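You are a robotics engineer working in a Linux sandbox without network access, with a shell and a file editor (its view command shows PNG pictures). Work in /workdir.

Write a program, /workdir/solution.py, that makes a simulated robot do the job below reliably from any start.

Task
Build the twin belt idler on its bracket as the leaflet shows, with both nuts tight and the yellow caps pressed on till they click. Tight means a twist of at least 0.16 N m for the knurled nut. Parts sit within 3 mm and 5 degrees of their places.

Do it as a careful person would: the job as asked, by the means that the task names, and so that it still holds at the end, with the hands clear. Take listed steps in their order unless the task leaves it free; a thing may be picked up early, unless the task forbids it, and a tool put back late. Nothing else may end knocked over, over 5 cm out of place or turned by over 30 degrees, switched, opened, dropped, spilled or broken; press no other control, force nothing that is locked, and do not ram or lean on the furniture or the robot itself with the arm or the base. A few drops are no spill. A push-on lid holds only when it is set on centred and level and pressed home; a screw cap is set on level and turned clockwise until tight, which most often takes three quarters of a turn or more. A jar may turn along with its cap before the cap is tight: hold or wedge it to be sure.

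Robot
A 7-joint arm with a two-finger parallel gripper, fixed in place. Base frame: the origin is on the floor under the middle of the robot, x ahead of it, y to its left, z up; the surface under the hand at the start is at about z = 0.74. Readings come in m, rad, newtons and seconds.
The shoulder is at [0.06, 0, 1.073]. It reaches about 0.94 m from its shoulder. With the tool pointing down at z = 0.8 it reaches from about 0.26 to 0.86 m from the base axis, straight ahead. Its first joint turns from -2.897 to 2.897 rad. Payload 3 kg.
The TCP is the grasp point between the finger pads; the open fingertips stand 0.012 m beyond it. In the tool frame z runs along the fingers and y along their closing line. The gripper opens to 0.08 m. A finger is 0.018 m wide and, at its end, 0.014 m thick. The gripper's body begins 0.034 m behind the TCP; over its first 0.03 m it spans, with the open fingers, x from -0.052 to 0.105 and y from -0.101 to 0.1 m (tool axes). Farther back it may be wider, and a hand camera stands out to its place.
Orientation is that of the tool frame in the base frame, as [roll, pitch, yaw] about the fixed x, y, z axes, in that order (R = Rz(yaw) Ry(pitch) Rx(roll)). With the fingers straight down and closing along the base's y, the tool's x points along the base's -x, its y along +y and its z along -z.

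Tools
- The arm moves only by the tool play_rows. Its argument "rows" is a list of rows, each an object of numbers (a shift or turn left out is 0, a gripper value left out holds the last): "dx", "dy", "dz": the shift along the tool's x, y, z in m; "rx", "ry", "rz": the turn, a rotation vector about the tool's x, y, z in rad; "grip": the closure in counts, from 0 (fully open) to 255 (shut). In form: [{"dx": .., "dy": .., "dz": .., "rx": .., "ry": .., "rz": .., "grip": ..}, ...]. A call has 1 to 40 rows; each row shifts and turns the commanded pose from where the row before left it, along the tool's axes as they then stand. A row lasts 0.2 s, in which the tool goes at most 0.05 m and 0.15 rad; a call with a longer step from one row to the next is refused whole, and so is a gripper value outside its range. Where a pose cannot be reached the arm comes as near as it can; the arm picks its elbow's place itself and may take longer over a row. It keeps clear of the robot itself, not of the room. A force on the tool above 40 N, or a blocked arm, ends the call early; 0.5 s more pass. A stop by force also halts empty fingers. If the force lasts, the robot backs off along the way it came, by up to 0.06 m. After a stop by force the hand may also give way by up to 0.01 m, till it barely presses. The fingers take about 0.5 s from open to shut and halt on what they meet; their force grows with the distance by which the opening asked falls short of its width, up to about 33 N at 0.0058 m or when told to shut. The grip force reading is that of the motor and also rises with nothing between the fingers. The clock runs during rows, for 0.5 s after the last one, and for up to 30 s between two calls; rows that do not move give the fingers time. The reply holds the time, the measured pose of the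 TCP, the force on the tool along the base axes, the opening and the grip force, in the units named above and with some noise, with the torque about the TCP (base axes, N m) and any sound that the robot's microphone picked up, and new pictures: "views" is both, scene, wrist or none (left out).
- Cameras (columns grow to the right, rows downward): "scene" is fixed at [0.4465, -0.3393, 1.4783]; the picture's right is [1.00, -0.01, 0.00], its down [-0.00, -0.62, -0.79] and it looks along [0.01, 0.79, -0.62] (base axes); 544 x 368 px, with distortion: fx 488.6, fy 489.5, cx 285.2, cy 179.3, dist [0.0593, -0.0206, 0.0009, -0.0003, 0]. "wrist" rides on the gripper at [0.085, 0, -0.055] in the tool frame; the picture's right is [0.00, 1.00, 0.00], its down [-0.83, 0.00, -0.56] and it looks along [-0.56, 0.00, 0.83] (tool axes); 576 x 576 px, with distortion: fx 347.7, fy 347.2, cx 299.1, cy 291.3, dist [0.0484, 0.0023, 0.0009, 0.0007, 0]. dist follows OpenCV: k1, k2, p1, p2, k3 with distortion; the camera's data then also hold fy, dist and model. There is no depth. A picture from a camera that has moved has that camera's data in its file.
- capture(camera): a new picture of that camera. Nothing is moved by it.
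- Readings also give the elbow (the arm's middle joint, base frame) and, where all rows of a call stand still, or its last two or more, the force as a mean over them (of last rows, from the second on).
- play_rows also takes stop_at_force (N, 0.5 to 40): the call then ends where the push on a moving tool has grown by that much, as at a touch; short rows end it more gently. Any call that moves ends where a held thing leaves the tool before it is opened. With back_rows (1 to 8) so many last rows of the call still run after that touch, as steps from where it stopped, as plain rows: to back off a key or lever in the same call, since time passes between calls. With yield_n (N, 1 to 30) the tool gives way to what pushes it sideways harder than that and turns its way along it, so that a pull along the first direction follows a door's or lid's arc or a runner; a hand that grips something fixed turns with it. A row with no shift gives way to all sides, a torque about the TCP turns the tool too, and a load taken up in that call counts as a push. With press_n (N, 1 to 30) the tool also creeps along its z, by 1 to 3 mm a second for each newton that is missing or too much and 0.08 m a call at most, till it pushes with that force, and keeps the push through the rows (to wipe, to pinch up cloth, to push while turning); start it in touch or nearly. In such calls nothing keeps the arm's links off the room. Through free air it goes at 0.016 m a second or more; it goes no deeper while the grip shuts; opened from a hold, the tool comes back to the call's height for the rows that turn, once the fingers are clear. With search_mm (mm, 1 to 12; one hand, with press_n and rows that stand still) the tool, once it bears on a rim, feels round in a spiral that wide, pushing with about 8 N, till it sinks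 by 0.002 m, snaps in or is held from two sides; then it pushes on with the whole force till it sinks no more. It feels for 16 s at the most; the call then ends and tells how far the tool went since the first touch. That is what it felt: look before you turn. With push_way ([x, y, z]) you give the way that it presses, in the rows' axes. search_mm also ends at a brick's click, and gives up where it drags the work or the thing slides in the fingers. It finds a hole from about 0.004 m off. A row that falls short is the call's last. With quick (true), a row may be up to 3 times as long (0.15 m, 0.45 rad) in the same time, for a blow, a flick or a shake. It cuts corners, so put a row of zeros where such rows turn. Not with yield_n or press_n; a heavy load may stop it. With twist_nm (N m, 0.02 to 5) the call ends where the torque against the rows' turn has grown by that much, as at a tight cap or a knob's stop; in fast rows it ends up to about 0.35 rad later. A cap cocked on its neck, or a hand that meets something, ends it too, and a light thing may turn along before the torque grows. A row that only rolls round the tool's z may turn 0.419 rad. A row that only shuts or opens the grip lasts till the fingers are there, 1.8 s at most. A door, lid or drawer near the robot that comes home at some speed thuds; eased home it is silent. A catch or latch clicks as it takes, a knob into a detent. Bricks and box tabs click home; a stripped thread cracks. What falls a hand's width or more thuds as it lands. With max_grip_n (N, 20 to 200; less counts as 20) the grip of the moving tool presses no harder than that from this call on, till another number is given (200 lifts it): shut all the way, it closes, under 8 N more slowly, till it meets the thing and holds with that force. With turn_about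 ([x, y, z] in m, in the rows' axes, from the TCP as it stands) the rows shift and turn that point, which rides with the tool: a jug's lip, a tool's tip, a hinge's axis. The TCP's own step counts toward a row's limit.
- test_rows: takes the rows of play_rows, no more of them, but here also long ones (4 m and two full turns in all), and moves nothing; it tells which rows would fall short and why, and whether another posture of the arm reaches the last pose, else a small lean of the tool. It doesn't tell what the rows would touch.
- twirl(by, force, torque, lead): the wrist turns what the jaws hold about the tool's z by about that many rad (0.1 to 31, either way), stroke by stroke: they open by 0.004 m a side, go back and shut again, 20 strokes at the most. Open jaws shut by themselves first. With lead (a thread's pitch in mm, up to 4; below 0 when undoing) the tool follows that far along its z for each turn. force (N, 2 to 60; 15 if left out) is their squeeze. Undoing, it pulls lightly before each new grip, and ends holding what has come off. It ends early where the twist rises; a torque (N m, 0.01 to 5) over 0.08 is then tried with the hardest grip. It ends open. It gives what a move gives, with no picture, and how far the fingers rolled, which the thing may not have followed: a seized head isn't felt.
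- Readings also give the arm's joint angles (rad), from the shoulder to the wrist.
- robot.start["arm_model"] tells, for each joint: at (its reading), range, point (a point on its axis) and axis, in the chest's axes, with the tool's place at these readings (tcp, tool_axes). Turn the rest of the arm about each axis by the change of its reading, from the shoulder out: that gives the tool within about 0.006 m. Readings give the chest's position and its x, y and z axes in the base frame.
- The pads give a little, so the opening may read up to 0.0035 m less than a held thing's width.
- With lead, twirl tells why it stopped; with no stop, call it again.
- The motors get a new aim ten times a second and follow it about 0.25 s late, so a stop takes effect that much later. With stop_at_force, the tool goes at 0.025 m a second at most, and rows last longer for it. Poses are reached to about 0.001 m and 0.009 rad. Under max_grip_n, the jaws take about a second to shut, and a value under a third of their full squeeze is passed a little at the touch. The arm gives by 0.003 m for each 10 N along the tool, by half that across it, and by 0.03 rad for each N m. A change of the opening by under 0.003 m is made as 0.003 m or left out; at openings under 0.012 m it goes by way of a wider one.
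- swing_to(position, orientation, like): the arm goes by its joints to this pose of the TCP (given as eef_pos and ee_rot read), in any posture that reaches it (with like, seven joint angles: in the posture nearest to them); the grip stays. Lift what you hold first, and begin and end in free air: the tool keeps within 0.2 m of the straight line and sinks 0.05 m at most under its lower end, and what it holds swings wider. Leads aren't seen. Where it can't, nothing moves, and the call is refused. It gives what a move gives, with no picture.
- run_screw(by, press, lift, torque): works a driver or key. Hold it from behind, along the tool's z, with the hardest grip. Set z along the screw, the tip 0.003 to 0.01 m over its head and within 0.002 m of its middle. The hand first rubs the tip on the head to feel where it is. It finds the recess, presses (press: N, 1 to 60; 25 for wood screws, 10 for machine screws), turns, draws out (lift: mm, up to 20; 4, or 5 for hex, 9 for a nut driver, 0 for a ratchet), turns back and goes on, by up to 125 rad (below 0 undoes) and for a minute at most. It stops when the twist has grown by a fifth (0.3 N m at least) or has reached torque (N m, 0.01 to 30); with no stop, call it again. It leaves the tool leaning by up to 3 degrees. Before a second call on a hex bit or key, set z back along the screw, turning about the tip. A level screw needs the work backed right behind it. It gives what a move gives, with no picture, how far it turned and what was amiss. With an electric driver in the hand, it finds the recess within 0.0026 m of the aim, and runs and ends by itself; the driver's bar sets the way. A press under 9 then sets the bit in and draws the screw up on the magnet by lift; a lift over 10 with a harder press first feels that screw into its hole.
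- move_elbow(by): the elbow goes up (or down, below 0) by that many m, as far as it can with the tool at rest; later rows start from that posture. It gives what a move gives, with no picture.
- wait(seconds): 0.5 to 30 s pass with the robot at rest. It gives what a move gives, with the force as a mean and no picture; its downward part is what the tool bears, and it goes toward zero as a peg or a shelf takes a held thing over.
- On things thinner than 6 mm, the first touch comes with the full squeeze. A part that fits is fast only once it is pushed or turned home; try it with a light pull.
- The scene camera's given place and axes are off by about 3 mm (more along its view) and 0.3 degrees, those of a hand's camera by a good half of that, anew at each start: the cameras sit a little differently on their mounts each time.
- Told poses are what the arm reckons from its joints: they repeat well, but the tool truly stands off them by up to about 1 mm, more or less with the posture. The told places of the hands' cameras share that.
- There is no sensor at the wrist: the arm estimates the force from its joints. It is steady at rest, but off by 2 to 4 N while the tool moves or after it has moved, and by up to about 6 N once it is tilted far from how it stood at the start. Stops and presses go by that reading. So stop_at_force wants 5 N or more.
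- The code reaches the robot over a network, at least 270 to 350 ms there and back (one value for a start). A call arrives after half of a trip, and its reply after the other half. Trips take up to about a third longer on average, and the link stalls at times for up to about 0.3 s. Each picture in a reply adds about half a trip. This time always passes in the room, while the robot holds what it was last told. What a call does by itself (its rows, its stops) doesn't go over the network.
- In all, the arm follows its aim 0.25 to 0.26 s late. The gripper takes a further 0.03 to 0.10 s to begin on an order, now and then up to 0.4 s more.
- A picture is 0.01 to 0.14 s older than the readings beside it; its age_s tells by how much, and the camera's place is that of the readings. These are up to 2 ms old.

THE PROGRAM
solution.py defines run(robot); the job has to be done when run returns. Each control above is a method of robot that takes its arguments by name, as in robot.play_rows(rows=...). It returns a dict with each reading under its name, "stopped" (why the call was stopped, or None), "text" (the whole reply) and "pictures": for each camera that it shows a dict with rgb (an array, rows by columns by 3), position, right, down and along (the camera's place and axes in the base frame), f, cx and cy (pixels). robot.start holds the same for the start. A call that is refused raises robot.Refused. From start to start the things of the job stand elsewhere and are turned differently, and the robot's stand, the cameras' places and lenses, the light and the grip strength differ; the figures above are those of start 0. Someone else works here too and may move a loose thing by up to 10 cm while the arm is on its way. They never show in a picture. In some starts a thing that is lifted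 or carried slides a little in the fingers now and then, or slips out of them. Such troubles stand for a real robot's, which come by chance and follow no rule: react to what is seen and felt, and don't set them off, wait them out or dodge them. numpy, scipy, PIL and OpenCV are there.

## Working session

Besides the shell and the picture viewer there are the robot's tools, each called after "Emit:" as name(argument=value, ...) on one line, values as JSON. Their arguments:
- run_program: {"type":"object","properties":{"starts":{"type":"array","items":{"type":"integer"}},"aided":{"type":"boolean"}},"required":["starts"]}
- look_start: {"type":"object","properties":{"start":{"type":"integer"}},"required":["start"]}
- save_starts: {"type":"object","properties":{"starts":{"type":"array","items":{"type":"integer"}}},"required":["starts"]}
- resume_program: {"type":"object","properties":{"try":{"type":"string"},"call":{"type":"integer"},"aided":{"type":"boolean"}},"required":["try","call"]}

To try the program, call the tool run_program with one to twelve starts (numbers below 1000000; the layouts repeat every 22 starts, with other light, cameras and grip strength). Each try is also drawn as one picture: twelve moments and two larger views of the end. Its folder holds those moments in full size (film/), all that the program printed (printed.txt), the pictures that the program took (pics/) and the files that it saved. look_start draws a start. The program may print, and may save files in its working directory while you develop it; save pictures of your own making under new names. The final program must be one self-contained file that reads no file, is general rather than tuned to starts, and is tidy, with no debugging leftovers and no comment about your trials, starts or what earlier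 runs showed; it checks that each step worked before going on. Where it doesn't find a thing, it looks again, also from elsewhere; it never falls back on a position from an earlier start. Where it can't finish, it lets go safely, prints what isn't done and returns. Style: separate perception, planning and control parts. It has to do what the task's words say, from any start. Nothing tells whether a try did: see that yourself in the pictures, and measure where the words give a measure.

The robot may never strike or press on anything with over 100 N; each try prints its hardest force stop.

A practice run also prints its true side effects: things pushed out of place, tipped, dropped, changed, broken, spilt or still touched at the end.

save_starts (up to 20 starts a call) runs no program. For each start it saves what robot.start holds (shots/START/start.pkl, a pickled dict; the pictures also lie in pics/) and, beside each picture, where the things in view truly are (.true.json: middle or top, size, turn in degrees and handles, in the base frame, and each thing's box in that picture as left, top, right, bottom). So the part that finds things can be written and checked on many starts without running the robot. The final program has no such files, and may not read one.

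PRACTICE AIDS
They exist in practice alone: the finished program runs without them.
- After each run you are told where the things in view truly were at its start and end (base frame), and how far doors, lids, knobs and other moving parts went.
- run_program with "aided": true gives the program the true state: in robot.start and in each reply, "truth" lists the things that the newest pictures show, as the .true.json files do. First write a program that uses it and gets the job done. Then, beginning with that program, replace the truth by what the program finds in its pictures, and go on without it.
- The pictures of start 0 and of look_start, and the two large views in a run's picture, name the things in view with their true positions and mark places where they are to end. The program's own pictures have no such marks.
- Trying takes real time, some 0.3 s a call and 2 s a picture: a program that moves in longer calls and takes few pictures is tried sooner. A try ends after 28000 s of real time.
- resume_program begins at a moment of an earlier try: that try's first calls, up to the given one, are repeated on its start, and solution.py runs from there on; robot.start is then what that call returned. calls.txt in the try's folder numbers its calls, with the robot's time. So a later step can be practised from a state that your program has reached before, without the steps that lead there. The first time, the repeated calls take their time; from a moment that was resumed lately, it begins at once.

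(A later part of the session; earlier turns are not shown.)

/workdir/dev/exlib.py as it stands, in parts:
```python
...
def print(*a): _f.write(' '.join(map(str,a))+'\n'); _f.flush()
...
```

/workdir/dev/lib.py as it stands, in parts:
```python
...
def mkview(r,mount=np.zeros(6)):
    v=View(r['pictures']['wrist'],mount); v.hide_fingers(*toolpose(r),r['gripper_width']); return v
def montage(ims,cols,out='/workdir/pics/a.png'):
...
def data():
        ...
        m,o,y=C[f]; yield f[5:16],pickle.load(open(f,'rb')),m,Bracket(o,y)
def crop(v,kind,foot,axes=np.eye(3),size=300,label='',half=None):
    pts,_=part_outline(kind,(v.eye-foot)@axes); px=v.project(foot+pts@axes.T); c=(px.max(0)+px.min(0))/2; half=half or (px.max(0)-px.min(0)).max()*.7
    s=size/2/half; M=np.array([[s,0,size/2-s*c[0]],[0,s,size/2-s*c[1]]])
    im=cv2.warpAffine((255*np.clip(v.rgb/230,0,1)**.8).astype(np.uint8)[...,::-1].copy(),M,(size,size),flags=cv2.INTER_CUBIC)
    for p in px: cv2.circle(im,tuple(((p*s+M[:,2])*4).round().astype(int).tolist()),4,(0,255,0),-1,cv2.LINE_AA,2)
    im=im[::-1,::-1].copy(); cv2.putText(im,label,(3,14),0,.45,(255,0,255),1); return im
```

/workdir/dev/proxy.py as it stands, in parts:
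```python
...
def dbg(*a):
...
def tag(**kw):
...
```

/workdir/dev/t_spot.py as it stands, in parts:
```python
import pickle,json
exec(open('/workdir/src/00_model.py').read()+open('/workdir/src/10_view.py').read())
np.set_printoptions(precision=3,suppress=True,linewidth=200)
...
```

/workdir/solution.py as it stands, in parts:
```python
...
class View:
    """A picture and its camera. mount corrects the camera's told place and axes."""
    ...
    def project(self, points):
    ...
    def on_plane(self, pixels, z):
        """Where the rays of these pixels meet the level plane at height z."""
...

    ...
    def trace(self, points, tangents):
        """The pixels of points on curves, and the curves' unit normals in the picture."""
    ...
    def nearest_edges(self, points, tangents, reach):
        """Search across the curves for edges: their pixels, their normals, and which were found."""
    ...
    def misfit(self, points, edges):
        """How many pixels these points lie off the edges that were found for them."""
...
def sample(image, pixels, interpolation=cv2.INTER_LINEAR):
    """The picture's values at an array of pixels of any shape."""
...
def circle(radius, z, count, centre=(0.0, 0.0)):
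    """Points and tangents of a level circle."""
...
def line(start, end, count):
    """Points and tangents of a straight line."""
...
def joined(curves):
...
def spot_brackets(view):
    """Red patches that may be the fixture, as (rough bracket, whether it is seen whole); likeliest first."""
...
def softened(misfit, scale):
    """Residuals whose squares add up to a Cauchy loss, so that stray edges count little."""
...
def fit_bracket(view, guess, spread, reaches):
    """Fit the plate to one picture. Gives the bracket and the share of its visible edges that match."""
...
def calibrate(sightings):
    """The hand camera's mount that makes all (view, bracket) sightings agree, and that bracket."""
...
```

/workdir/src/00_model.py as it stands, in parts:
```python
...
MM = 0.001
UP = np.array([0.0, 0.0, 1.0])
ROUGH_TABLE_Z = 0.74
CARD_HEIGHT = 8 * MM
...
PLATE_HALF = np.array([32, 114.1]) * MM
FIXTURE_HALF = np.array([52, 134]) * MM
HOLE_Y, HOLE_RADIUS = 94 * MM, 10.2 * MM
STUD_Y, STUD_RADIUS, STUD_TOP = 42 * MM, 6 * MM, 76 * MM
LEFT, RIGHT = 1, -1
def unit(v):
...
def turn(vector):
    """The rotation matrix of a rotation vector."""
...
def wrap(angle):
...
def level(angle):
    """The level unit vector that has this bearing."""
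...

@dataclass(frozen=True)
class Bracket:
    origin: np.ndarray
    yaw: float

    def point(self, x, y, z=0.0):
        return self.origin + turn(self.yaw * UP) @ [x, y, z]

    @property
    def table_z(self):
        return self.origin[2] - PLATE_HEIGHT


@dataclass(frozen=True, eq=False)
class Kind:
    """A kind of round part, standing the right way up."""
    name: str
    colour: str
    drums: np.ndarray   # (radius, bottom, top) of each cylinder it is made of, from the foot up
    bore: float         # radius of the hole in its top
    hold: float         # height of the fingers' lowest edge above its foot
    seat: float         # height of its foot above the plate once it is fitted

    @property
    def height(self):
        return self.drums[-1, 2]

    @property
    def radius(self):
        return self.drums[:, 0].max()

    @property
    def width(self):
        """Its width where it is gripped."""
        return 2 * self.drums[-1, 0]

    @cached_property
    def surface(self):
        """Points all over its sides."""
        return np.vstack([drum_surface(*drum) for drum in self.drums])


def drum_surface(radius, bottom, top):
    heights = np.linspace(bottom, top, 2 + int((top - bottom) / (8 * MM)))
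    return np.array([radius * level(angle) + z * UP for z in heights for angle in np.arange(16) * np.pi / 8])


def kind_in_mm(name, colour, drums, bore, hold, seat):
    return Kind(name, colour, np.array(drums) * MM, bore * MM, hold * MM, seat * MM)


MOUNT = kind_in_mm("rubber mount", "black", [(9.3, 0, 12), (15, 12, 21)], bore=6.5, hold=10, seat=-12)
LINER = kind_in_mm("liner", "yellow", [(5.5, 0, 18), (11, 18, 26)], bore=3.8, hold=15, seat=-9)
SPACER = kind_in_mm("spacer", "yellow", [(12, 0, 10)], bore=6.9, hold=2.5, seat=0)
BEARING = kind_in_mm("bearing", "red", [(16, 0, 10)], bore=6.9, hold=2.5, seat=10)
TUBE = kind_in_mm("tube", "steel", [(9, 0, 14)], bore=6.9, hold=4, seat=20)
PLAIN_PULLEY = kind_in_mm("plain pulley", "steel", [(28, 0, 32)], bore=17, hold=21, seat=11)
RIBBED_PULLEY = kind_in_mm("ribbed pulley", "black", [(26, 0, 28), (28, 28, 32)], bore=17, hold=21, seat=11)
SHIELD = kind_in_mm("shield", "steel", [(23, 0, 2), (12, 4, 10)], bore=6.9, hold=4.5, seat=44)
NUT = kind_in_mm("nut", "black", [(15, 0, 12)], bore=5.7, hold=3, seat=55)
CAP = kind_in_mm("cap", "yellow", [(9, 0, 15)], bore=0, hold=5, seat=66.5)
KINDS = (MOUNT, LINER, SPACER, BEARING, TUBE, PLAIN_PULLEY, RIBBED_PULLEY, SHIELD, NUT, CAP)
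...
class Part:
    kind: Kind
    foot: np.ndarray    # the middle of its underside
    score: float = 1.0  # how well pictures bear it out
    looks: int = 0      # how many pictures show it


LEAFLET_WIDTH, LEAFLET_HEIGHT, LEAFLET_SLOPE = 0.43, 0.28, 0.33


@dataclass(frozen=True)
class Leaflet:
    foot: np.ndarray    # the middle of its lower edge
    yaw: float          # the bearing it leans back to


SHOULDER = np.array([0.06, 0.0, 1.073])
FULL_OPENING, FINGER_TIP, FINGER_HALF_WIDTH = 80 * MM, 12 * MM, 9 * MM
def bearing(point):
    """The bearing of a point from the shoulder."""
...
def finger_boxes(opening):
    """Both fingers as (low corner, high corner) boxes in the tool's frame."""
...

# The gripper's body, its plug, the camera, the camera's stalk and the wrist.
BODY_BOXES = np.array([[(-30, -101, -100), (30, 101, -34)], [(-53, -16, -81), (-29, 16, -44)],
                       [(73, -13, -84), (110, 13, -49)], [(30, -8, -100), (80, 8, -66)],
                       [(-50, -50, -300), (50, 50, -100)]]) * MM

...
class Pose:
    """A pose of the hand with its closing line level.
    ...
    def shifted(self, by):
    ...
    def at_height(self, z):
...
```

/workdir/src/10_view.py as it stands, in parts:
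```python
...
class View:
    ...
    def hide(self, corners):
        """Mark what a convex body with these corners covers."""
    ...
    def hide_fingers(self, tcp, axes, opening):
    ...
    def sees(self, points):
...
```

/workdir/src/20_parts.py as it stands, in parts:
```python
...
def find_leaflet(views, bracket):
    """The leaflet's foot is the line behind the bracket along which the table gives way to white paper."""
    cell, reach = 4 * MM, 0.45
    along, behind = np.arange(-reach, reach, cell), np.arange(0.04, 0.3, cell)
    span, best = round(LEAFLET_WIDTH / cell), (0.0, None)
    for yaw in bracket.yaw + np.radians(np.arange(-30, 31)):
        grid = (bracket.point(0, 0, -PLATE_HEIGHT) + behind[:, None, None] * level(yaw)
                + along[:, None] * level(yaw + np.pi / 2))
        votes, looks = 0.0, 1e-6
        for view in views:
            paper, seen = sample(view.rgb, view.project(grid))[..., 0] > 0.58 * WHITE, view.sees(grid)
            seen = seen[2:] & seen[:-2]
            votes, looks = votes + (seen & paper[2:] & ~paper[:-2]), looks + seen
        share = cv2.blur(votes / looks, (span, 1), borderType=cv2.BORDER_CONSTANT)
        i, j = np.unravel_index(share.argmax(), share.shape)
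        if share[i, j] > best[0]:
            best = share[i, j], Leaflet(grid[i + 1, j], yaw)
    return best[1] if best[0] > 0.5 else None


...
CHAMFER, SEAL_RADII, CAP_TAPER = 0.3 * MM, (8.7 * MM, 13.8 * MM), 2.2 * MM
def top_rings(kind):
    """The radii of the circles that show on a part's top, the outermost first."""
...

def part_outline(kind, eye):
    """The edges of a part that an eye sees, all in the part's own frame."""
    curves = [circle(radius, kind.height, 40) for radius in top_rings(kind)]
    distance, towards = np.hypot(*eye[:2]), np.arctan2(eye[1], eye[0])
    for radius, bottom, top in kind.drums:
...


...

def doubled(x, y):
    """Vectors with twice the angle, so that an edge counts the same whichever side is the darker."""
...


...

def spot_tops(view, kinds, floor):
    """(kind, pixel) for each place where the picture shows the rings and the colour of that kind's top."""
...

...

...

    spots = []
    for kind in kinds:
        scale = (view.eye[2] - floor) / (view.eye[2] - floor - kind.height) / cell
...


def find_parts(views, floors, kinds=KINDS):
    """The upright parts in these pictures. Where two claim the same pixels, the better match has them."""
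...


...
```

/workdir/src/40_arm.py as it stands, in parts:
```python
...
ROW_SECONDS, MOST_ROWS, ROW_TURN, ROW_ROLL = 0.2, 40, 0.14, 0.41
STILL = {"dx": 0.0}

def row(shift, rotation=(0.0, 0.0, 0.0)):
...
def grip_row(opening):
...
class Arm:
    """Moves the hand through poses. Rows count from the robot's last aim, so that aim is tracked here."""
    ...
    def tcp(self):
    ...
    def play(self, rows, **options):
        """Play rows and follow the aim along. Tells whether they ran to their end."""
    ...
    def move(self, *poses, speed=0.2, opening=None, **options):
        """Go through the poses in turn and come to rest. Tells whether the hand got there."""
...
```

View /workdir/pics/a.png

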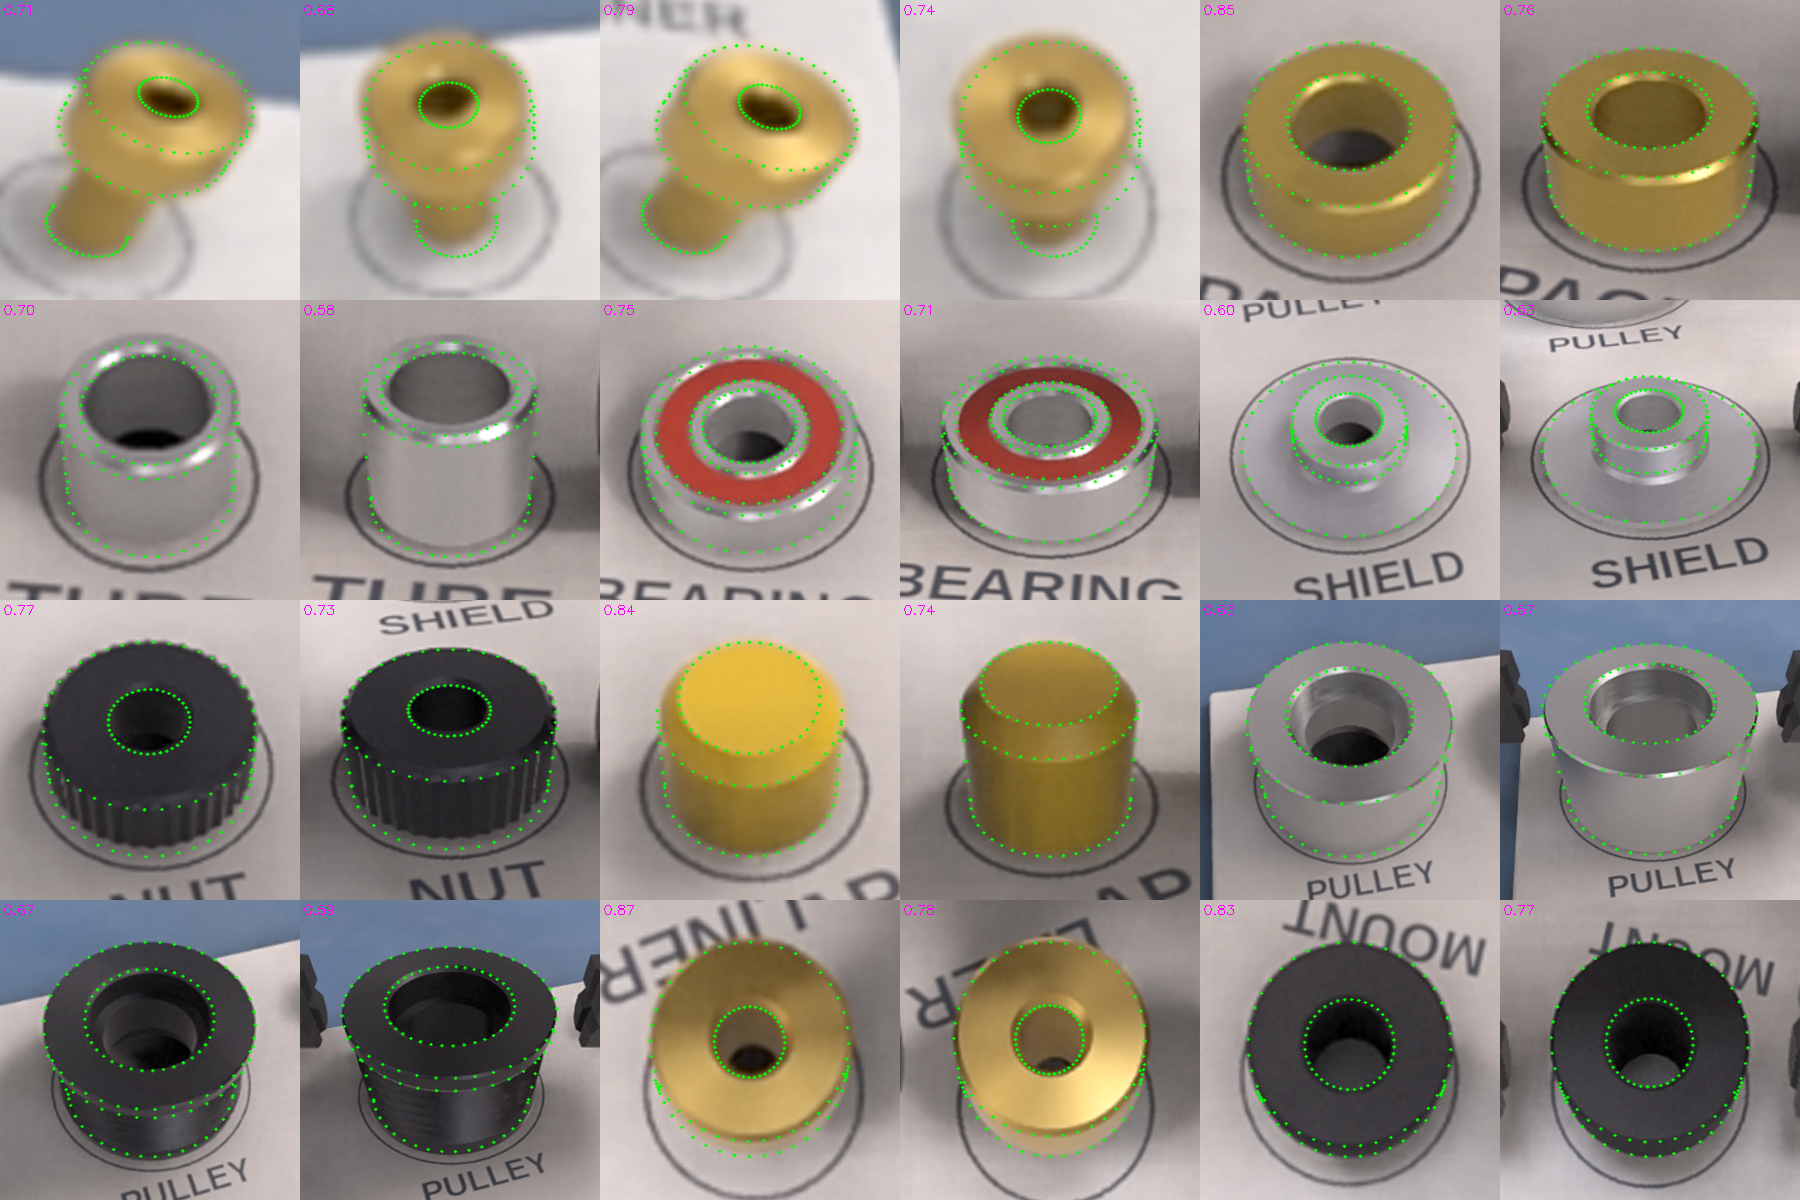

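```bash
cd /workdir && python3 - <<'EOF'
s=open('src/00_model.py').read()
s=s.replace('''        """Points all over its sides."""
        return np.vstack([drum_surface(*drum) for drum in self.drums])


def drum_surface(radius, bottom, top):
    heights = np.linspace(bottom, top, 2 + int((top - bottom) / (8 * MM)))
    return np.array([radius * level(angle) + z * UP for z in heights for angle in np.arange(16) * np.pi / 8])
''','''        return np.vstack([drum_surface(*drum) for drum in self.drums])


def drum_surface(radius, bottom, top):
    """Points all over a cylinder's side and top."""
    rings = [(radius, z) for z in np.linspace(bottom, top, 2 + int((top - bottom) / (6 * MM)))]
    rings += [(inner, top) for inner in np.arange(radius - 5 * MM, 0, -5 * MM)]
    return np.array([r * level(angle) + z * UP for r, z in rings for angle in np.arange(16) * np.pi / 8])
''')
s=s.replace('''    looks: int = 0      # how many pictures show it
''','''    looks: int = 0      # how many pictures show it
    axes: np.ndarray = field(default_factory=lambda: np.eye(3))
    among: tuple = ()   # drums on the same axis that hide some of it

    def placed(self, points):
        return self.foot + points @ self.axes.T

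    @property
    def surface(self):
        return self.placed(self.kind.surface)
''')
s=s.replace('[(26, 0, 28), (28, 28, 32)]','[(26, 0, 29), (28, 29, 32)]').replace('[(23, 0, 2), (12, 4, 10)]','[(23, 0, 2), (12, 2.7, 10)]').replace('[(15, 0, 12)]','[(15, 1.2, 12)]')
s=s.replace('''np.array([[(-30, -101, -100), (30, 101, -34)], [(-53, -16, -81), (-29, 16, -44)],
                       [(73, -13, -84), (110, 13, -49)], [(30, -8, -100), (80, 8, -66)],
                       [(-50, -50, -300), (50, 50, -100)]]) * MM''','''np.array([[(-23, -101, -60), (23, 101, -34)], [(-32, -104, -100), (32, 104, -60)],
                       [(-53, -16, -81), (-29, 16, -44)], [(73, -13, -84), (110, 13, -49)],
                       [(30, -8, -100), (80, 8, -66)], [(-50, -50, -300), (50, 50, -100)]]) * MM''')
s=s.replace("# The gripper's body, its plug,","# The gripper's body in two tiers, its plug,")
s=s.replace("    seat: float         # height of its foot above the plate once it is fitted\n","")
s=s.replace("bore, hold, seat):","bore, hold):").replace(", seat * MM)",")")
import re
s=re.sub(r", seat=[-\d.]+\)",")",s)
s=s.replace('''LEAFLET_WIDTH,''','''@dataclass(frozen=True)
class Step:
    """A part and its seat on the bracket."""
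    kind: Kind
    y: float
    seat: float         # height of its foot above the plate once it is fitted
    entry: float        # height at which its foot meets the stud or the hole

    def __str__(self):
        return f"{'left' if self.y > 0 else 'right'} {self.kind.name}"


# The leaflet's steps.
STEPS = [Step(kind, side * y, seat * MM, entry * MM) for left, right, y, seat, entry in [
    (MOUNT, MOUNT, HOLE_Y, -12, 0), (LINER, LINER, HOLE_Y, -9, 9),
    (SPACER, SPACER, STUD_Y, 0, 76), (BEARING, BEARING, STUD_Y, 10, 76), (TUBE, TUBE, STUD_Y, 20, 76),
    (PLAIN_PULLEY, RIBBED_PULLEY, STUD_Y, 11, 76), (BEARING, BEARING, STUD_Y, 34, 76),
    (SHIELD, SHIELD, STUD_Y, 44, 76), (NUT, NUT, STUD_Y, 54.5, 76), (CAP, CAP, STUD_Y, 66.5, 76),
] for kind, side in ((left, LEFT), (right, RIGHT))]
THREAD_START, THREAD_PITCH, TIGHT = 64.6 * MM, 1.5 * MM, 0.16

LEAFLET_WIDTH,''')
open('src/00_model.py','w').write(s)

s=open('src/20_parts.py').read()
i=s.index('def part_outline'); j=s.index('def doubled')
s=s[:i]+'''def part_outline(part, eye):
    """Points and tangents of the edges that an eye sees of a part, in the part's own frame."""
    kind, eye = part.kind, (eye - part.foot) @ part.axes
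    curves = [circle(radius, kind.height, 40) for radius in top_rings(kind)]
    distance, towards = np.hypot(*eye[:2]), np.arctan2(eye[1], eye[0])
    for radius, bottom, top in kind.drums:
        top -= CAP_TAPER if kind is CAP else 0
        if top - bottom > 2.5 * MM:
            curves.append(circle(radius, bottom + CHAMFER, 40))
        if top < kind.height:
            curves.append(circle(radius, top, 40))
        if distance > radius and top - bottom > 5 * MM:
            for side in (LEFT, RIGHT):
                flank = radius * level(towards + side * np.arccos(radius / distance))
                curves.append(line(flank + bottom * UP, flank + top * UP, 5))
    points, tangents = joined(curves)
    x, y, z = (points + np.arange(1, 60, 1.5)[:, None, None] * MM * unit(eye - points)).T
    covered = np.any([(np.hypot(x, y) < radius - 0.2 * MM) & (z > bottom) & (z < top)
                      for radius, bottom, top in (*kind.drums, *part.among)], (0, 2))
    return points[~covered], tangents[~covered]


def leeway(shift, axes=np.eye(3), tilt=0.0):
    """How far a part may be off: one row of (shift, turn) along each axis, and one for a tilt about the second."""
    return np.vstack([np.c_[(axes * shift).T, np.zeros((3, 3))], np.r_[0, 0, 0, tilt * axes[:, 1]]])


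ON_ITS_FLOOR = leeway(np.array([3, 3, 0.3]) * MM)


def fit_part(views, guess, freedoms, reaches):
    """Fit a part to pictures, searching ever more narrowly for its edges."""
    outlines = [part_outline(guess, view.eye) for view in views]
    middle = guess.kind.height / 2 * UP

    def moved(step):
        change = step @ freedoms
        axes = turn(change[3:]) @ guess.axes
        return replace(guess, foot=guess.placed(middle) + change[:3] - axes @ middle, axes=axes)

    def residuals(step, measured, scale):
        part = moved(step)
        misfits = [view.misfit(part.placed(points), edges) for view, points, edges in measured]
        return np.r_[softened(np.concatenate(misfits), scale), step]

    step, part = np.zeros(len(freedoms)), guess
    for reach in reaches:
        measured = []
        for view, (points, tangents) in zip(views, outlines):
            seen = view.sees(part.placed(points))
            if seen.mean() > 0.5:
                edges = view.nearest_edges(part.placed(points[seen]), tangents[seen] @ part.axes.T, reach)
                measured.append((view, points[seen], edges))
        if not measured:
            return replace(guess, score=0.0, looks=0)
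        step = least_squares(residuals, step, args=(measured, reach / 4), ftol=1e-3).x
        part = moved(step)
    return replace(part, score=np.mean([likeness(view, part) for view, _, _ in measured]), looks=len(measured))


def likeness(view, part):
    """How well the picture's edges and colour bear out the part, from 0 to 1."""
    kind = part.kind
    points, tangents = part_outline(part, view.eye)
    radii = [(kind.width / 2 + kind.bore) / 2] if kind.bore else np.array([1, 3, 5]) * MM
    face = part.placed(joined(circle(radius, kind.height, 24) for radius in radii)[0])
    seen, face = view.sees(part.placed(points)), face[view.sees(face)]
    if seen.mean() < 0.5 or len(face) < 6:
        return 0.0
    pixels, normals = view.trace(part.placed(points[seen]), tangents[seen] @ part.axes.T)
    agreement = (sample(view.grain, pixels) * doubled(*normals.T)).sum(1).mean()
    colours = sample(view.rgb, view.project(face))
    if not kind.bore and np.percentile(colours[:, 0], 10) < 0.7 * np.median(colours[:, 0]):
        return 0.0
    return max(agreement, 0.0) * min(1.0, 2 * COLOURS[kind.colour](colours).mean())


'''+s[j:]
i=s.index('def find_parts')
s=s[:i]+'''def find_parts(views, floors, may_stand):
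    """The upright parts in these pictures. Where two claim the same pixels, the better match has them."""
    claims = []
    for view in views:
        for (kind, pixel), floor in product(spot_tops(view, floors[0]), floors):
            guess = Part(kind, view.on_plane([pixel], floor + kind.height)[0] - kind.height * UP)
            known = any(claim.kind is kind and np.linalg.norm(claim.foot - guess.foot) < 2 * MM for claim in claims)
            if not known and may_stand(guess.foot) and likeness(view, guess) > 0.3:
                claims.append(fit_part(views, guess, ON_ITS_FLOOR, (3, 2)))
    parts = []
    for claim in sorted(claims, key=lambda part: -part.score):
        if claim.score > 0.45 and not any(overlap(views, claim, part) for part in parts):
            parts.append(claim)
    return parts


def overlap(views, claim, part):
    """Whether two parts would stand in each other, or a view shows the claim's top within the part."""
    top = claim.placed(claim.kind.height * UP)
    for view in views:
        hull = cv2.convexHull(view.project(part.surface).astype(np.float32))
        if view.sees(top[None])[0] and cv2.pointPolygonTest(hull, tuple(map(float, view.project(top))), False) > 0:
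            return True
    return np.linalg.norm((claim.foot - part.foot)[:2]) < 0.8 * (claim.kind.radius + part.kind.radius)
'''
s=s.replace("def spot_tops(view, kinds, floor)","def spot_tops(view, floor)").replace("for kind in kinds:","for kind in KINDS:")
s=s.replace("best[0] > 0.5 else","best[0] > 0.35 else")
open('src/20_parts.py','w').write(s)
s=open('dev/lib.py').read()
s=s.replace("def crop(v,kind,foot,axes=np.eye(3),","def crop(v,part,").replace("pts,_=part_outline(kind,(v.eye-foot)@axes); px=v.project(foot+pts@axes.T)","px=v.project(part.placed(part_outline(part,v.eye)[0]))")
open('dev/lib.py','w').write(s)
EOF
cat > src/30_plan.py <<'EOF'


# =============================================================================
# Planning
# =============================================================================

class Trouble(Exception):
    """A step did not work out."""


JAW_ROOM = 12 * MM                      # how much wider than a part the fingers open
HOVER = 50 * MM                         # how far above a grasp the hand stops to look
TRAVEL_HEIGHT = STUD_TOP + 16 * MM      # of the lowest point of hand and load, above the plate
WIND_LEAST, WIND_MOST = 1.3, 6.8        # the range of the heading, counted from the arm's bearing
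ARM_LENGTH, WRIST_OFFSET, WRIST_TO_TCP = 0.7194, 0.088, 0.207


@dataclass(frozen=True)
class Hold:
    """How a part sits in the hand: its foot in the tool's frame, and the lean that has it upright."""
    kind: Kind
    foot: np.ndarray
    lean: float

    @classmethod
    def planned(cls, kind, lean):
        axes = Pose(np.zeros(3), 0.0, lean).axes
        pinch = axes @ np.array([-5 * lean, 0, 8]) * MM
        lowest_edge = -FINGER_HALF_WIDTH * abs(np.sin(lean)) - FINGER_TIP * np.cos(lean)
        return cls(kind, np.r_[pinch[:2], lowest_edge - kind.hold] @ axes, lean)

    @classmethod
    def measured(cls, part, tcp, axes):
        up = part.axes[:, 2] @ axes
        return cls(part.kind, (part.foot - tcp) @ axes, np.arctan2(up[0], -up[2]))

    def pose(self, foot, heading):
        """The pose that has the part upright with its foot at this point."""
        pose = Pose(foot, heading, self.lean)
        return pose.shifted(-pose.axes @ self.foot)

    def part(self, tcp, axes):
        return Part(self.kind, tcp + axes @ self.foot, axes=axes @ Pose(tcp, 0.0, self.lean).axes.T)


def steps_through(poses, most_shift, most_turn):
    """Evenly spaced poses that lead from the first pose through the others."""
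    steps = []
    for a, b in zip(poses, poses[1:]):
        shift, swing, tip = b.tcp - a.tcp, b.heading - a.heading, b.lean - a.lean
        count = int(np.ceil(max(np.linalg.norm(shift) / most_shift, np.hypot(swing, tip) / most_turn)))
        steps += [Pose(a.tcp + t * shift, a.heading + t * swing, a.lean + t * tip)
                  for t in np.arange(1, count + 1) / max(count, 1)]
    return steps or [poses[-1]]


def spare_reach(pose):
    """How far the arm is from being stretched out."""
    along, flange = pose.axes[:, 2], pose.tcp - WRIST_TO_TCP * pose.axes[:, 2] - SHOULDER
    return ARM_LENGTH - np.hypot(flange @ along, np.linalg.norm(np.cross(flange, along)) - WRIST_OFFSET)


def lookout(point, height, aside=0.0):
    """An upright pose at that height above a point, from which the hand's camera shows it."""
    towards = bearing(point)
    return Pose(point + height * UP - 0.45 * height * level(towards) + aside * level(towards + np.pi / 2), towards + np.pi)


class Bench:
    """What stands where, and the poses and ways that keep the hand clear of it."""

    def __init__(self, bracket, leaflet):
        self.bracket, self.leaflet = bracket, leaflet
        self.loose, self.done = [], []

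    @property
    def floors(self):
        return self.bracket.table_z + CARD_HEIGHT, self.bracket.table_z

    def may_stand(self, point):
        """Whether a loose part can stand there: off the fixture and not behind the leaflet."""
        if self.leaflet:
            behind, aside, _ = (point - self.leaflet.foot) @ turn(self.leaflet.yaw * UP)
            if behind > 0 and abs(aside) < LEAFLET_WIDTH / 2 + 0.3 * behind:
                return False
        return (abs((point - self.bracket.origin) @ turn(self.bracket.yaw * UP))[:2] > FIXTURE_HALF).any()

    def seated(self, step, bracket=None):
        """A step's part on its seat."""
        among = [drum + np.array([0, 1, 1]) * (other.seat - step.seat)
                 for other in self.done if other.y == step.y and other != step for drum in other.kind.drums]
        if abs(step.y) == STUD_Y:
            among.append((STUD_RADIUS, -step.seat, STUD_TOP - step.seat))
        return Part(step.kind, (bracket or self.bracket).point(0, step.y, step.seat), among=tuple(among))

    def built(self):
        """The surfaces of the studs and of the parts fitted so far."""
        studs = [self.bracket.point(0, side * STUD_Y) + drum_surface(STUD_RADIUS, 0, STUD_TOP) for side in (LEFT, RIGHT)]
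        return studs + [self.seated(step).surface for step in self.done]

    def obstacles(self, but=None):
        """Points all over everything that the hand could meet."""
        def sheet(xs, ys, zs):
            return np.array(list(product(xs, ys, zs)))

        plate = sheet(*(np.linspace(-half, half, round(half / (3 * MM))) for half in PLATE_HALF), [0])
        surfaces = [self.bracket.origin + plate @ turn(self.bracket.yaw * UP).T, *self.built()]
        surfaces += [part.surface for part in self.loose if part is not but]
        if self.leaflet:
            half = LEAFLET_WIDTH / 2 + 10 * MM
            paper = sheet([-8 * MM], np.arange(-half, half, 8 * MM), np.arange(0, LEAFLET_HEIGHT, 8 * MM))
            paper[:, 0] += LEAFLET_SLOPE * paper[:, 2]
            surfaces.append(self.leaflet.foot + paper @ turn(self.leaflet.yaw * UP).T)
        return np.vstack(surfaces).astype(np.float32)

    def best_heading(self, hold, feet, obstacles, near=None):
        """(cost, heading) of the best way to hold the part at all these places."""
        towards = bearing(feet[0])
        liked = towards + (2 * np.pi if hold.lean > 0.15 else np.pi) if near is None else near
        best = np.inf, liked
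        for heading in sorted(liked + np.arange(-60, 61) * 0.1, key=lambda heading: abs(heading - liked)):
            cost = abs(heading - liked)
            if WIND_LEAST < heading - towards < WIND_MOST:
                for pose in (hold.pose(foot, heading) for foot in feet):
                    if cost < best[0]:
                        room = clearance(pose, hold.kind.width + JAW_ROOM, obstacles) if spare_reach(pose) > 12 * MM else 0
                        cost += max(0.0, 2 - room / (4 * MM)) ** 2 if room > MM else np.inf
                best = min(best, (cost, heading))
        return best

    def release_height(self, step, hold, heading, obstacles):
        """How far down the part's foot can be taken before the hand would meet something."""
        for height in np.arange(step.entry, step.seat - MM / 2, -MM):
            pose = hold.pose(self.bracket.point(0, step.y, height - MM), heading)
            if min(clearance(pose, hold.kind.width + room, obstacles) for room in (0, JAW_ROOM)) < 1.5 * MM:
                return height
        return step.seat

    def place_heading(self, step, hold, near=None):
        """(cost, heading) for fitting the held part."""
        heights = step.entry + 15 * MM, (step.seat + 9 * MM if abs(step.y) == HOLE_Y else max(step.seat, 42 * MM) + 9 * MM)
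        return self.best_heading(hold, [self.bracket.point(0, step.y, z) for z in heights[::-1]], self.obstacles(), near)

    def grasp(self, part, step):
        """The hold and the heading with which to take a part, so that it can also be fitted."""
        obstacles, options = self.obstacles(but=part), []
        for rank, lean in enumerate((0.6, 0.7, 0.45, 0.3, 0.0) if abs(step.y) == HOLE_Y else (0.0, 0.25, 0.4, 0.55, 0.7)):
            if options and min(options)[0] < 2 * rank:
                break
            hold = Hold.planned(part.kind, lean)
            cost, heading = self.best_heading(hold, [part.foot, part.foot + HOVER * UP], obstacles)
            options.append((2 * rank + cost + (self.place_heading(step, hold)[0] if cost < np.inf else 0), lean, heading))
        cost, lean, heading = min(options)
        if cost == np.inf:
            raise Trouble(f"the hand cannot get at the {part.kind.name}")
        return Hold.planned(part.kind, lean), heading

    def stroke(self, tcp, opening):
        """The widest range of headings through which the upright hand can roll here."""
        obstacles, ends = self.obstacles(), []
        for way, limit in ((-1, WIND_LEAST + 0.1), (1, 2 * np.pi)):
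            wind = np.pi
            while way * (limit - wind) > 0 and clearance(Pose(tcp, bearing(tcp) + wind + 0.1 * way), opening, obstacles) > 4 * MM:
                wind += 0.1 * way
            ends.append(bearing(tcp) + wind)
        return ends

    def route(self, start, goal, opening, hold=None):
        """Up, across and down; by way of the robot's side of the table where the straight way is not clear."""
        hang = -(start.axes @ hold.foot)[2] if hold else FINGER_TIP + 3 * MM
        up, over = (pose.at_height(max(pose.tcp[2], self.bracket.origin[2] + TRAVEL_HEIGHT + hang)) for pose in (start, goal))
        obstacles = self.obstacles()

        def room(poses):
            return min(min(clearance(pose, opening, obstacles), spare_reach(pose)) for pose in poses)

        options, enough = [], min(12 * MM, room([up, over]) - MM)
        for back in (0.0, 0.05, 0.1, 0.15):
            way = [up, *(pose.shifted(-back * level(bearing(pose.tcp))) for pose in (up, over)), over]
            options.append((room(steps_through(way, 0.02, 0.12)), way))
            if options[-1][0] >= enough:
                break
        return max(options, key=lambda option: option[0])[1] + [goal]


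def clearance(pose, opening, obstacles):
    """The distance from the hand to the nearest of these points, counted up to 2 cm."""
    local = (obstacles - pose.tcp) @ pose.axes
    local = local[(abs(local[:, 0] - 0.03) < 0.1) & (abs(local[:, 1]) < 0.125) & (local[:, 2] < 0.032)][:, None]
    low, high = np.vstack([BODY_BOXES, finger_boxes(opening)]).swapaxes(0, 1)
    return np.linalg.norm(local - np.clip(local, low, high), axis=2).min(initial=0.02)
EOF
cat >> src/40_arm.py <<'EOF'

    def grip(self, opening, **options):
        self.play([grip_row(opening), STILL], **options)

    def roll(self, angle, sink=0.0, step=ROW_ROLL):
        """Rows that roll the upright hand clockwise by this angle, as seen from above, while it sinks."""
        count = max(1, int(np.ceil(abs(angle) / step)))
        self.pose = Pose(self.pose.tcp - sink * UP, self.pose.heading - angle)
        return [row((0, 0, sink / count), (0, 0, angle / count))] * count

    def press(self, force, rows=10, **options):
        """Press along the fingers, then take the push off again. Tells what was heard."""
        self.play([STILL] * rows, press_n=force, **options)
        self.pose = replace(self.pose, tcp=self.tcp)
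        self.aim_tcp = self.tcp + GIVE * force * self.axes[:, 2]
        return str(self.reading.get("heard", ""))
EOF
sed -i 's/^STILL = {"dx": 0.0}/STILL = {"dx": 0.0}\nGIVE = 0.5 * MM     # how far the hand lags its aim for each newton that it presses with/' src/40_arm.py
cat > src/50_job.py <<'EOF'


# =============================================================================
# The job
# =============================================================================

# (x, y, z) in the bracket's frame, swing and lean of the poses that calibrate the hand's camera.
CALIBRATION_POSES = [((-0.08, 0, 0.19), 0, 0), ((-0.03, -0.02, 0.12), 0.8, 0), ((0, 0, 0.125), 0, 0.35),
                     ((-0.03, 0.02, 0.12), -0.8, 0), ((-0.09, 0, 0.11), 0, -0.25)]
# (distance from the shoulder, bearing from the bracket) of the places where parts are looked for, in turn.
SURVEY = [[(0.68, -0.32), (0.74, -0.55), (0.68, 0.32), (0.74, 0.55)], [(0.8, 0.4), (0.6, 0.45), (0.6, -0.45), (0.8, -0.4)],
          [(0.72, -0.8), (0.55, -0.7), (0.52, -0.1), (0.52, 0.15), (0.55, 0.7), (0.72, 0.8)]]
SURVEY_HEIGHT = 0.25
SEEN = 0.35         # the likeness from which a part counts as being there


class Job:
    def __init__(self, robot):
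        self.robot, self.arm = robot, Arm(robot)
        self.mount, self.bench, self.hold = np.zeros(6), None, None

    # ----- looking ---------------------------------------------------------

    def view(self):
        """The hand camera's picture from the last move."""
        view = View(self.arm.reading["pictures"]["wrist"], self.mount)
        view.hide_fingers(self.arm.tcp, self.arm.axes, self.arm.opening)
        return view

    def travel(self, goal, opening=None, **options):
        """Go to a pose over the top of everything. The fingers change their opening once they are up."""
        arm = self.arm
        way = self.bench.route(arm.pose, goal, opening or arm.opening, self.hold) if self.bench else [goal]
        if opening and self.bench and way[0].tcp[2] > arm.tcp[2] + 5 * MM:
            arm.move(way.pop(0))
        if not arm.move(*way, opening=opening, **options):
            raise Trouble(f"the arm did not get there ({arm.reading['stopped'] or 'out of reach'})")

    def look_from(self, pose, opening=FULL_OPENING):
        self.travel(pose, opening, views="wrist")
        return self.view()

    def find_bracket(self):
        """Look where the fixed camera shows something red, then all along the table."""
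        hints = [bracket.origin for bracket, _ in spot_brackets(View(self.robot.start["pictures"]["scene"]))[:3]]
        hints += [0.7 * level(angle) + ROUGH_TABLE_Z * UP for angle in np.arange(1.5, -1.6, -0.5)]
        for point in hints:
            for _ in range(2):
                view = self.look_from(lookout(point, 0.2))
                spots = spot_brackets(view)
                if not spots:
                    break
                bracket, match = fit_bracket(view, spots[0][0], 4 * MM, (12, 8, 4, 2.5))
                if spots[0][1] and match > 0.7:
                    return bracket, view
                point = spots[0][0].origin
        raise Trouble("the bracket is nowhere to be seen")

    def get_ready(self):
        """Find the bracket, calibrate the hand's camera on it, and find the leaflet and the parts."""
        bracket, first = self.find_bracket()
        facing = bearing(bracket.origin) + wrap(2 * (bracket.yaw - bearing(bracket.origin))) / 2
        sightings = [(first, bracket)]
        for place, swing, lean in CALIBRATION_POSES[1:]:
            view = self.look_from(Pose(Bracket(bracket.origin, facing).point(*place), facing + np.pi + swing, lean))
            sightings.append((view, fit_bracket(view, bracket, 4 * MM, (12, 8, 4, 2.5))[0]))
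        self.mount, bracket, misfit = calibrate(sightings)
        if misfit > 0.5:
            raise Trouble("the pictures of the bracket do not agree")
        self.bench = Bench(bracket, find_leaflet([view for view, _ in sightings], bracket))
        dbg('calib', self.mount * 1e3, bracket, misfit, self.bench.leaflet)
        self.survey([first])

    def survey(self, earlier=()):
        """Look over the table, ever more widely, until all the parts still needed have been seen twice."""
        bench, views = self.bench, []
        for places in SURVEY:
            for distance, angle in places:
                point = np.r_[SHOULDER[:2], bench.floors[0]] + distance * level(bearing(bench.bracket.origin) + angle)
                views.append(self.look_from(lookout(point, SURVEY_HEIGHT)))
            bench.leaflet = find_leaflet([*earlier, *views[:4]], bench.bracket) or bench.leaflet
            bench.loose = [part for part in find_parts(views, bench.floors, bench.may_stand) if part.looks > 1]
            dbg('survey', bench.leaflet, [(p.kind.name, p.foot.round(3).tolist(), round(float(p.score), 2)) for p in bench.loose])
            if not any(self.missing(kind) for kind in KINDS):
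                return

    def missing(self, kind):
        needed = sum(step.kind is kind for step in STEPS if step not in self.bench.done)
        return sum(part.kind is kind for part in self.bench.loose) < needed

    def search(self, kind, point):
        """Find a part again that is no longer where it was."""
        bench = self.bench
        views = [self.look_from(lookout(np.r_[point[:2], bench.floors[0]], 0.2, aside)) for aside in (-0.05, 0.05)]
        found = [part for part in find_parts(views, bench.floors, bench.may_stand) if part.looks > 1]
        bench.loose = found + [old for old in bench.loose if not any(overlap([], old, part) for part in found)]
        dbg('SEARCH', kind.name, [(p.kind.name, p.foot.round(3).tolist(), round(float(p.score), 2)) for p in found])
        if self.missing(kind):
            self.survey()

    def refit_bracket(self, view):
        """The bracket as the arm has it in this posture."""
        held = [self.hold.part(self.arm.tcp, self.arm.axes).surface] if self.hold else []
        for surface in self.bench.built() + held:
            view.hide(surface)
        bracket, match = fit_bracket(view, self.bench.bracket, 0.5 * MM, (5, 3, 2))
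        dbg('refit', (bracket.origin - self.bench.bracket.origin) * 1e3, '%.4f %.2f' % (bracket.yaw - self.bench.bracket.yaw, match))
        return bracket if match > 0.6 else self.bench.bracket

    # ----- taking ----------------------------------------------------------

    def check_hold(self, view):
        """See how the part sits in the fingers."""
        arm, kind = self.arm, self.hold.kind
        part = fit_part([view], self.hold.part(arm.tcp, arm.axes), leeway(np.array([2, 0.5, 2]) * MM, arm.axes, 0.05), (6, 3, 2))
        hold = Hold.measured(part, arm.tcp, arm.axes)
        dbg('hold', kind.name, 'd', (hold.foot - self.hold.foot) * 1e3, 'tilt %.3f score %.2f' % (hold.lean - self.hold.lean, part.score))
        tag(kind='hold', name=kind.name, foot=part.foot, axes=part.axes)
        if abs(arm.opening - kind.width + 2 * MM) > 3.5 * MM or part.score < 0.2:
            raise Trouble(f"the {kind.name} is not in the fingers as it should be")
        self.hold = hold

    def take(self, step):
        arm, bench, kind = self.arm, self.bench, step.kind
        if not any(part.kind is kind for part in bench.loose):
            self.survey()
        choice = [part for part in bench.loose if part.kind is kind]
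        if not choice:
            raise Trouble(f"no {kind.name} is to be seen")
        part = max(choice, key=lambda part: np.linalg.norm(part.foot - SHOULDER))
        hold, heading = bench.grasp(part, step)
        dbg('TAKE', step, part.foot, 'lean', hold.lean, 'wind %.2f' % (heading - bearing(part.foot)))
        view = self.look_from(hold.pose(part.foot + HOVER * UP, heading), kind.width + JAW_ROOM)
        bench.loose.remove(part)
        seen = fit_part([view], part, ON_ITS_FLOOR, (8, 4, 2))
        dbg('hover', (seen.foot - part.foot) * 1e3, '%.2f' % seen.score)
        tag(kind='hover', name=kind.name, foot=seen.foot, axes=seen.axes)
        if seen.score < SEEN:
            raise Trouble(f"the {kind.name} is no longer where it was")
        pose = hold.pose(seen.foot, heading)
        if not arm.move(pose.shifted(25 * MM * UP), pose, speed=0.025, stop_at_force=12):
            raise Trouble(f"the fingers met something on their way to the {kind.name}")
        self.hold = Hold.measured(seen, arm.tcp, arm.axes)
        self.hold = replace(self.hold, foot=self.hold.foot * [1, 0, 1])
        arm.grip(RUBBER_GRIP if kind is MOUNT else 0.0, views="wrist")
        self.check_hold(self.view())

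    # ----- fitting ---------------------------------------------------------

    def set_on(self, step):
        """Take the held part onto its stud or into its hole, as far as the hand can go along."""
        arm, bench = self.arm, self.bench
        heading = bench.place_heading(step, self.hold)[1]
        self.travel(self.hold.pose(bench.bracket.point(0, step.y, step.entry + 12 * MM), heading), views="wrist")
        for attempt in range(4):
            view = self.view()
            self.check_hold(view)
            bracket, hold = self.refit_bracket(view), self.hold
            release = max(bench.release_height(step, hold, heading, bench.obstacles()), STOPS_AT.get(step.kind, -1.0))
            above, below = (hold.pose(bracket.point(0, step.y, z), heading) for z in (step.entry + 5 * MM, release))
            arm.move(above, below, speed=0.025, stop_at_force=7)
            height = hold.part(arm.tcp, arm.axes).foot[2] - bracket.origin[2]
            dbg('INSERT', step, attempt, 'wind %.2f release %.1f reached %.1f' % (heading - bearing(below.tcp), release * 1e3, height * 1e3), (arm.tcp - below.tcp) * 1e3)
            if height < release + 2.5 * MM:
                return bracket
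            arm.move(above.shifted(7 * MM * UP), speed=0.05, views="wrist")
        raise Trouble(f"the {step} does not go on")

    def let_go(self):
        self.arm.grip(self.hold.kind.width + JAW_ROOM)
        self.hold = None

    def tighten(self, step, bracket):
        """Run the nut down with a light grip, then turn it with a firm one until the twist is there."""
        arm, wide = self.arm, NUT.width + 10 * MM
        self.let_go()
        hold, height = Hold.planned(NUT, 0.0), THREAD_START
        least, most = self.bench.stroke(hold.pose(bracket.point(0, step.y, step.seat + 4 * MM), 0.0).tcp, wide)
        left = (THREAD_START - step.seat) / THREAD_PITCH * 2 * np.pi
        while left > 0:
            arm.play([grip_row(wide)] + arm.roll(arm.pose.heading - most) + [STILL])
            arm.move(hold.pose(bracket.point(0, step.y, height), most))
            angle = min(left, most - least)
            sink = angle / (2 * np.pi) * THREAD_PITCH
            arm.play([grip_row(NUT.width - 2.5 * MM)] + arm.roll(angle, sink) + [STILL])
            left, height = left - angle, height - sink
        for attempt in range(3):
            arm.play([grip_row(wide)] + arm.roll(arm.pose.heading - bearing(arm.tcp) - np.pi - 0.3) + [STILL])
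            arm.move(hold.pose(bracket.point(0, step.y, height), arm.pose.heading), views="wrist")
            arm.play([grip_row(0.0)] + [STILL] * 3)
            twists = [arm.reading["torque"][2]]
            for _ in range(4):
                arm.play(arm.roll(0.12, step=0.04) + [STILL] * 2)
                twists.append(arm.reading["torque"][2])
            arm.play([grip_row(wide)] + [STILL] * 3)
            dbg('TWIST', twists, arm.reading["torque"][2])

    def press_cap(self, step):
        for force in (12, 16, 20):
            heard = self.arm.press(force)
            dbg('CAP', force, heard)
            if heard:
                break
        self.arm.move(self.arm.pose)
        self.let_go()

    def check_seat(self, step, bracket):
        arm = self.arm
        arm.move(arm.pose.at_height(max(arm.tcp[2] + 30 * MM, bracket.origin[2] + TRAVEL_HEIGHT + FINGER_TIP + 3 * MM)), speed=0.1, views="wrist")
        expected = self.bench.seated(step, bracket)
        part = fit_part([self.view()], expected, leeway(np.array([0.5, 0.5, 2]) * MM), (5, 3, 2))
        dbg('SEAT', step, (part.foot - expected.foot) * 1e3, '%.2f' % part.score)
        tag(kind='seat', name=step.kind.name, foot=part.foot, axes=part.axes, among=part.among)

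    def fit(self, step):
        for attempt in range(3):
            try:
                self.take(step)
                break
            except Trouble as trouble:
                dbg('TROUBLE', trouble)
                if self.hold:
                    self.let_go()
                self.search(step.kind, self.arm.tcp)
        bracket = self.set_on(step)
        if step.kind is NUT:
            self.tighten(step, bracket)
        elif step.kind is CAP:
            self.press_cap(step)
        else:
            self.let_go()
        self.check_seat(step, bracket)
        self.bench.done.append(step)


RUBBER_GRIP = 24 * MM
STOPS_AT = {NUT: THREAD_START - MM, CAP: 68 * MM}


def run(robot):
    job = Job(robot)
    job.get_ready()
    for step in STEPS:
        job.fit(step)
EOF
cat > dev/build.sh <<'EOF'
#!/bin/bash
cd /workdir && cat src/*.py dev/proxy.py > solution.py && python3 -c "import ast;ast.parse(open('solution.py').read())"
EOF
chmod +x dev/build.sh; dev/build.sh
cat > dev/t_plan.py <<'EOF'
from lib import *
for name,L,m,b in data():
    if name[-2:] not in sys.argv[1:]: continue
    V=[mkview(r,m) for r in L if r.get('tags',{}).get('kind')=='survey']
    t=time.time(); B=Bench(b,find_leaflet([mkview(L[1],m)]+V,b)); B.loose=[p for p in find_parts(V,B.floors,B.may_stand) if p.looks>1]
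    print(name,len(B.loose),'%.1fs'%(time.time()-t),[p.kind.name for p in B.loose if p.foot[2]<.745]); pose=lookout(b.origin,.2); out=[]; t=time.time()
    for s in STEPS:
        c=[p for p in B.loose if p.kind is s.kind]
        if not c: continue
        p=max(c,key=lambda p:np.linalg.norm(p.foot-SHOULDER)); h,hd=B.grasp(p,s); B.loose.remove(p); P=h.pose(p.foot,hd); w=s.kind.width+JAW_ROOM
        r1=B.route(pose,P,w); c,hp=B.place_heading(s,h); ob=B.obstacles(); rel=B.release_height(s,h,hp,ob); pose=h.pose(b.point(0,s.y,rel),hp); r2=B.route(P,pose,w,h)
        out.append('%s l%.2f w%.1f c%.0f|w%.2f %.1f rel%.0f b%.0f,%.0f'%(s.kind.name[:6],h.lean,hd-bearing(p.foot),clearance(P,w,ob)*1e3,hp-bearing(pose.tcp),c,rel*1e3,np.linalg.norm(r1[0].tcp-r1[1].tcp)*100,np.linalg.norm(r2[0].tcp-r2[1].tcp)*100))
        B.done.append(s)
    print('; '.join(out),'%.1fs'%(time.time()-t))
EOF
python3 dev/t_plan.py 43 29
```

```text
012_start29 20 11.4s ['rubber mount']
rubber l0.60 w6.3 c19|w5.68 0.7 rel-8 b0,0; rubber l0.60 w6.3 c20|w6.58 0.4 rel-8 b0,0; liner l0.60 w6.3 c11|w5.78 0.7 rel-4 b0,0; liner l0.60 w6.3 c19|w6.48 0.4 rel-4 b0,0; spacer l0.00 w3.1 c17|w3.14 0.0 rel30 b0,0; spacer l0.00 w3.1 c15|w3.14 0.0 rel30 b0,0; bearin l0.25 w6.3 c11|w6.28 0.0 rel32 b0,0; bearin l0.25 w6.3 c10|w6.28 0.0 rel28 b0,0; tube l0.00 w3.1 c12|w3.14 0.0 rel28 b0,0; tube l0.00 w3.1 c20|w3.14 0.0 rel28 b0,0; plain  l0.00 w3.1 c10|w3.14 0.0 rel11 b0,0; ribbed l0.00 w3.1 c20|w3.14 0.0 rel11 b0,0; bearin l0.00 w3.1 c9|w3.14 0.0 rel42 b0,0; bearin l0.00 w3.1 c20|w3.14 0.0 rel42 b0,0; shield l0.00 w3.1 c20|w3.14 0.0 rel44 b0,0; shield l0.00 w3.1 c20|w3.14 0.0 rel44 b0,0; nut l0.00 w3.1 c10|w3.14 0.0 rel54 b0,0; cap l0.00 w3.1 c17|w3.14 0.0 rel66 b0,0; cap l0.00 w3.1 c15|w3.14 0.0 rel66 b0,0 1.3s
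012_start43 19 11.2s ['rubber mount', 'rubber mount']
rubber l0.60 w6.3 c19|w5.68 0.7 rel-8 b0,0; rubber l0.60 w6.3 c20|w6.58 0.4 rel-8 b0,0; liner l0.60 w6.3 c20|w5.78 0.7 rel-4 b0,0; spacer l0.00 w3.1 c20|w3.14 0.0 rel29 b0,0; spacer l0.00 w3.1 c20|w3.14 0.0 rel29 b0,0; bearin l0.00 w3.1 c19|w3.14 0.0 rel29 b0,0; bearin l0.00 w3.1 c16|w3.14 0.0 rel29 b0,0; tube l0.00 w3.1 c18|w3.14 0.0 rel28 b0,0; tube l0.00 w3.1 c20|w3.14 0.0 rel28 b0,0; plain  l0.25 w6.3 c12|w6.28 0.0 rel14 b5,5; ribbed l0.25 w6.3 c20|w6.28 0.0 rel11 b5,0; bearin l0.00 w3.1 c14|w3.14 0.0 rel42 b0,0; bearin l0.00 w3.1 c20|w3.14 0.0 rel42 b0,0; shield l0.00 w3.1 c20|w3.14 0.0 rel44 b0,0; shield l0.00 w3.1 c20|w3.14 0.0 rel44 b0,0; cap l0.00 w3.1 c14|w3.14 0.0 rel66 b0,0; cap l0.00 w3.1 c16|w3.14 0.0 rel66 b0,0 1.1s
```

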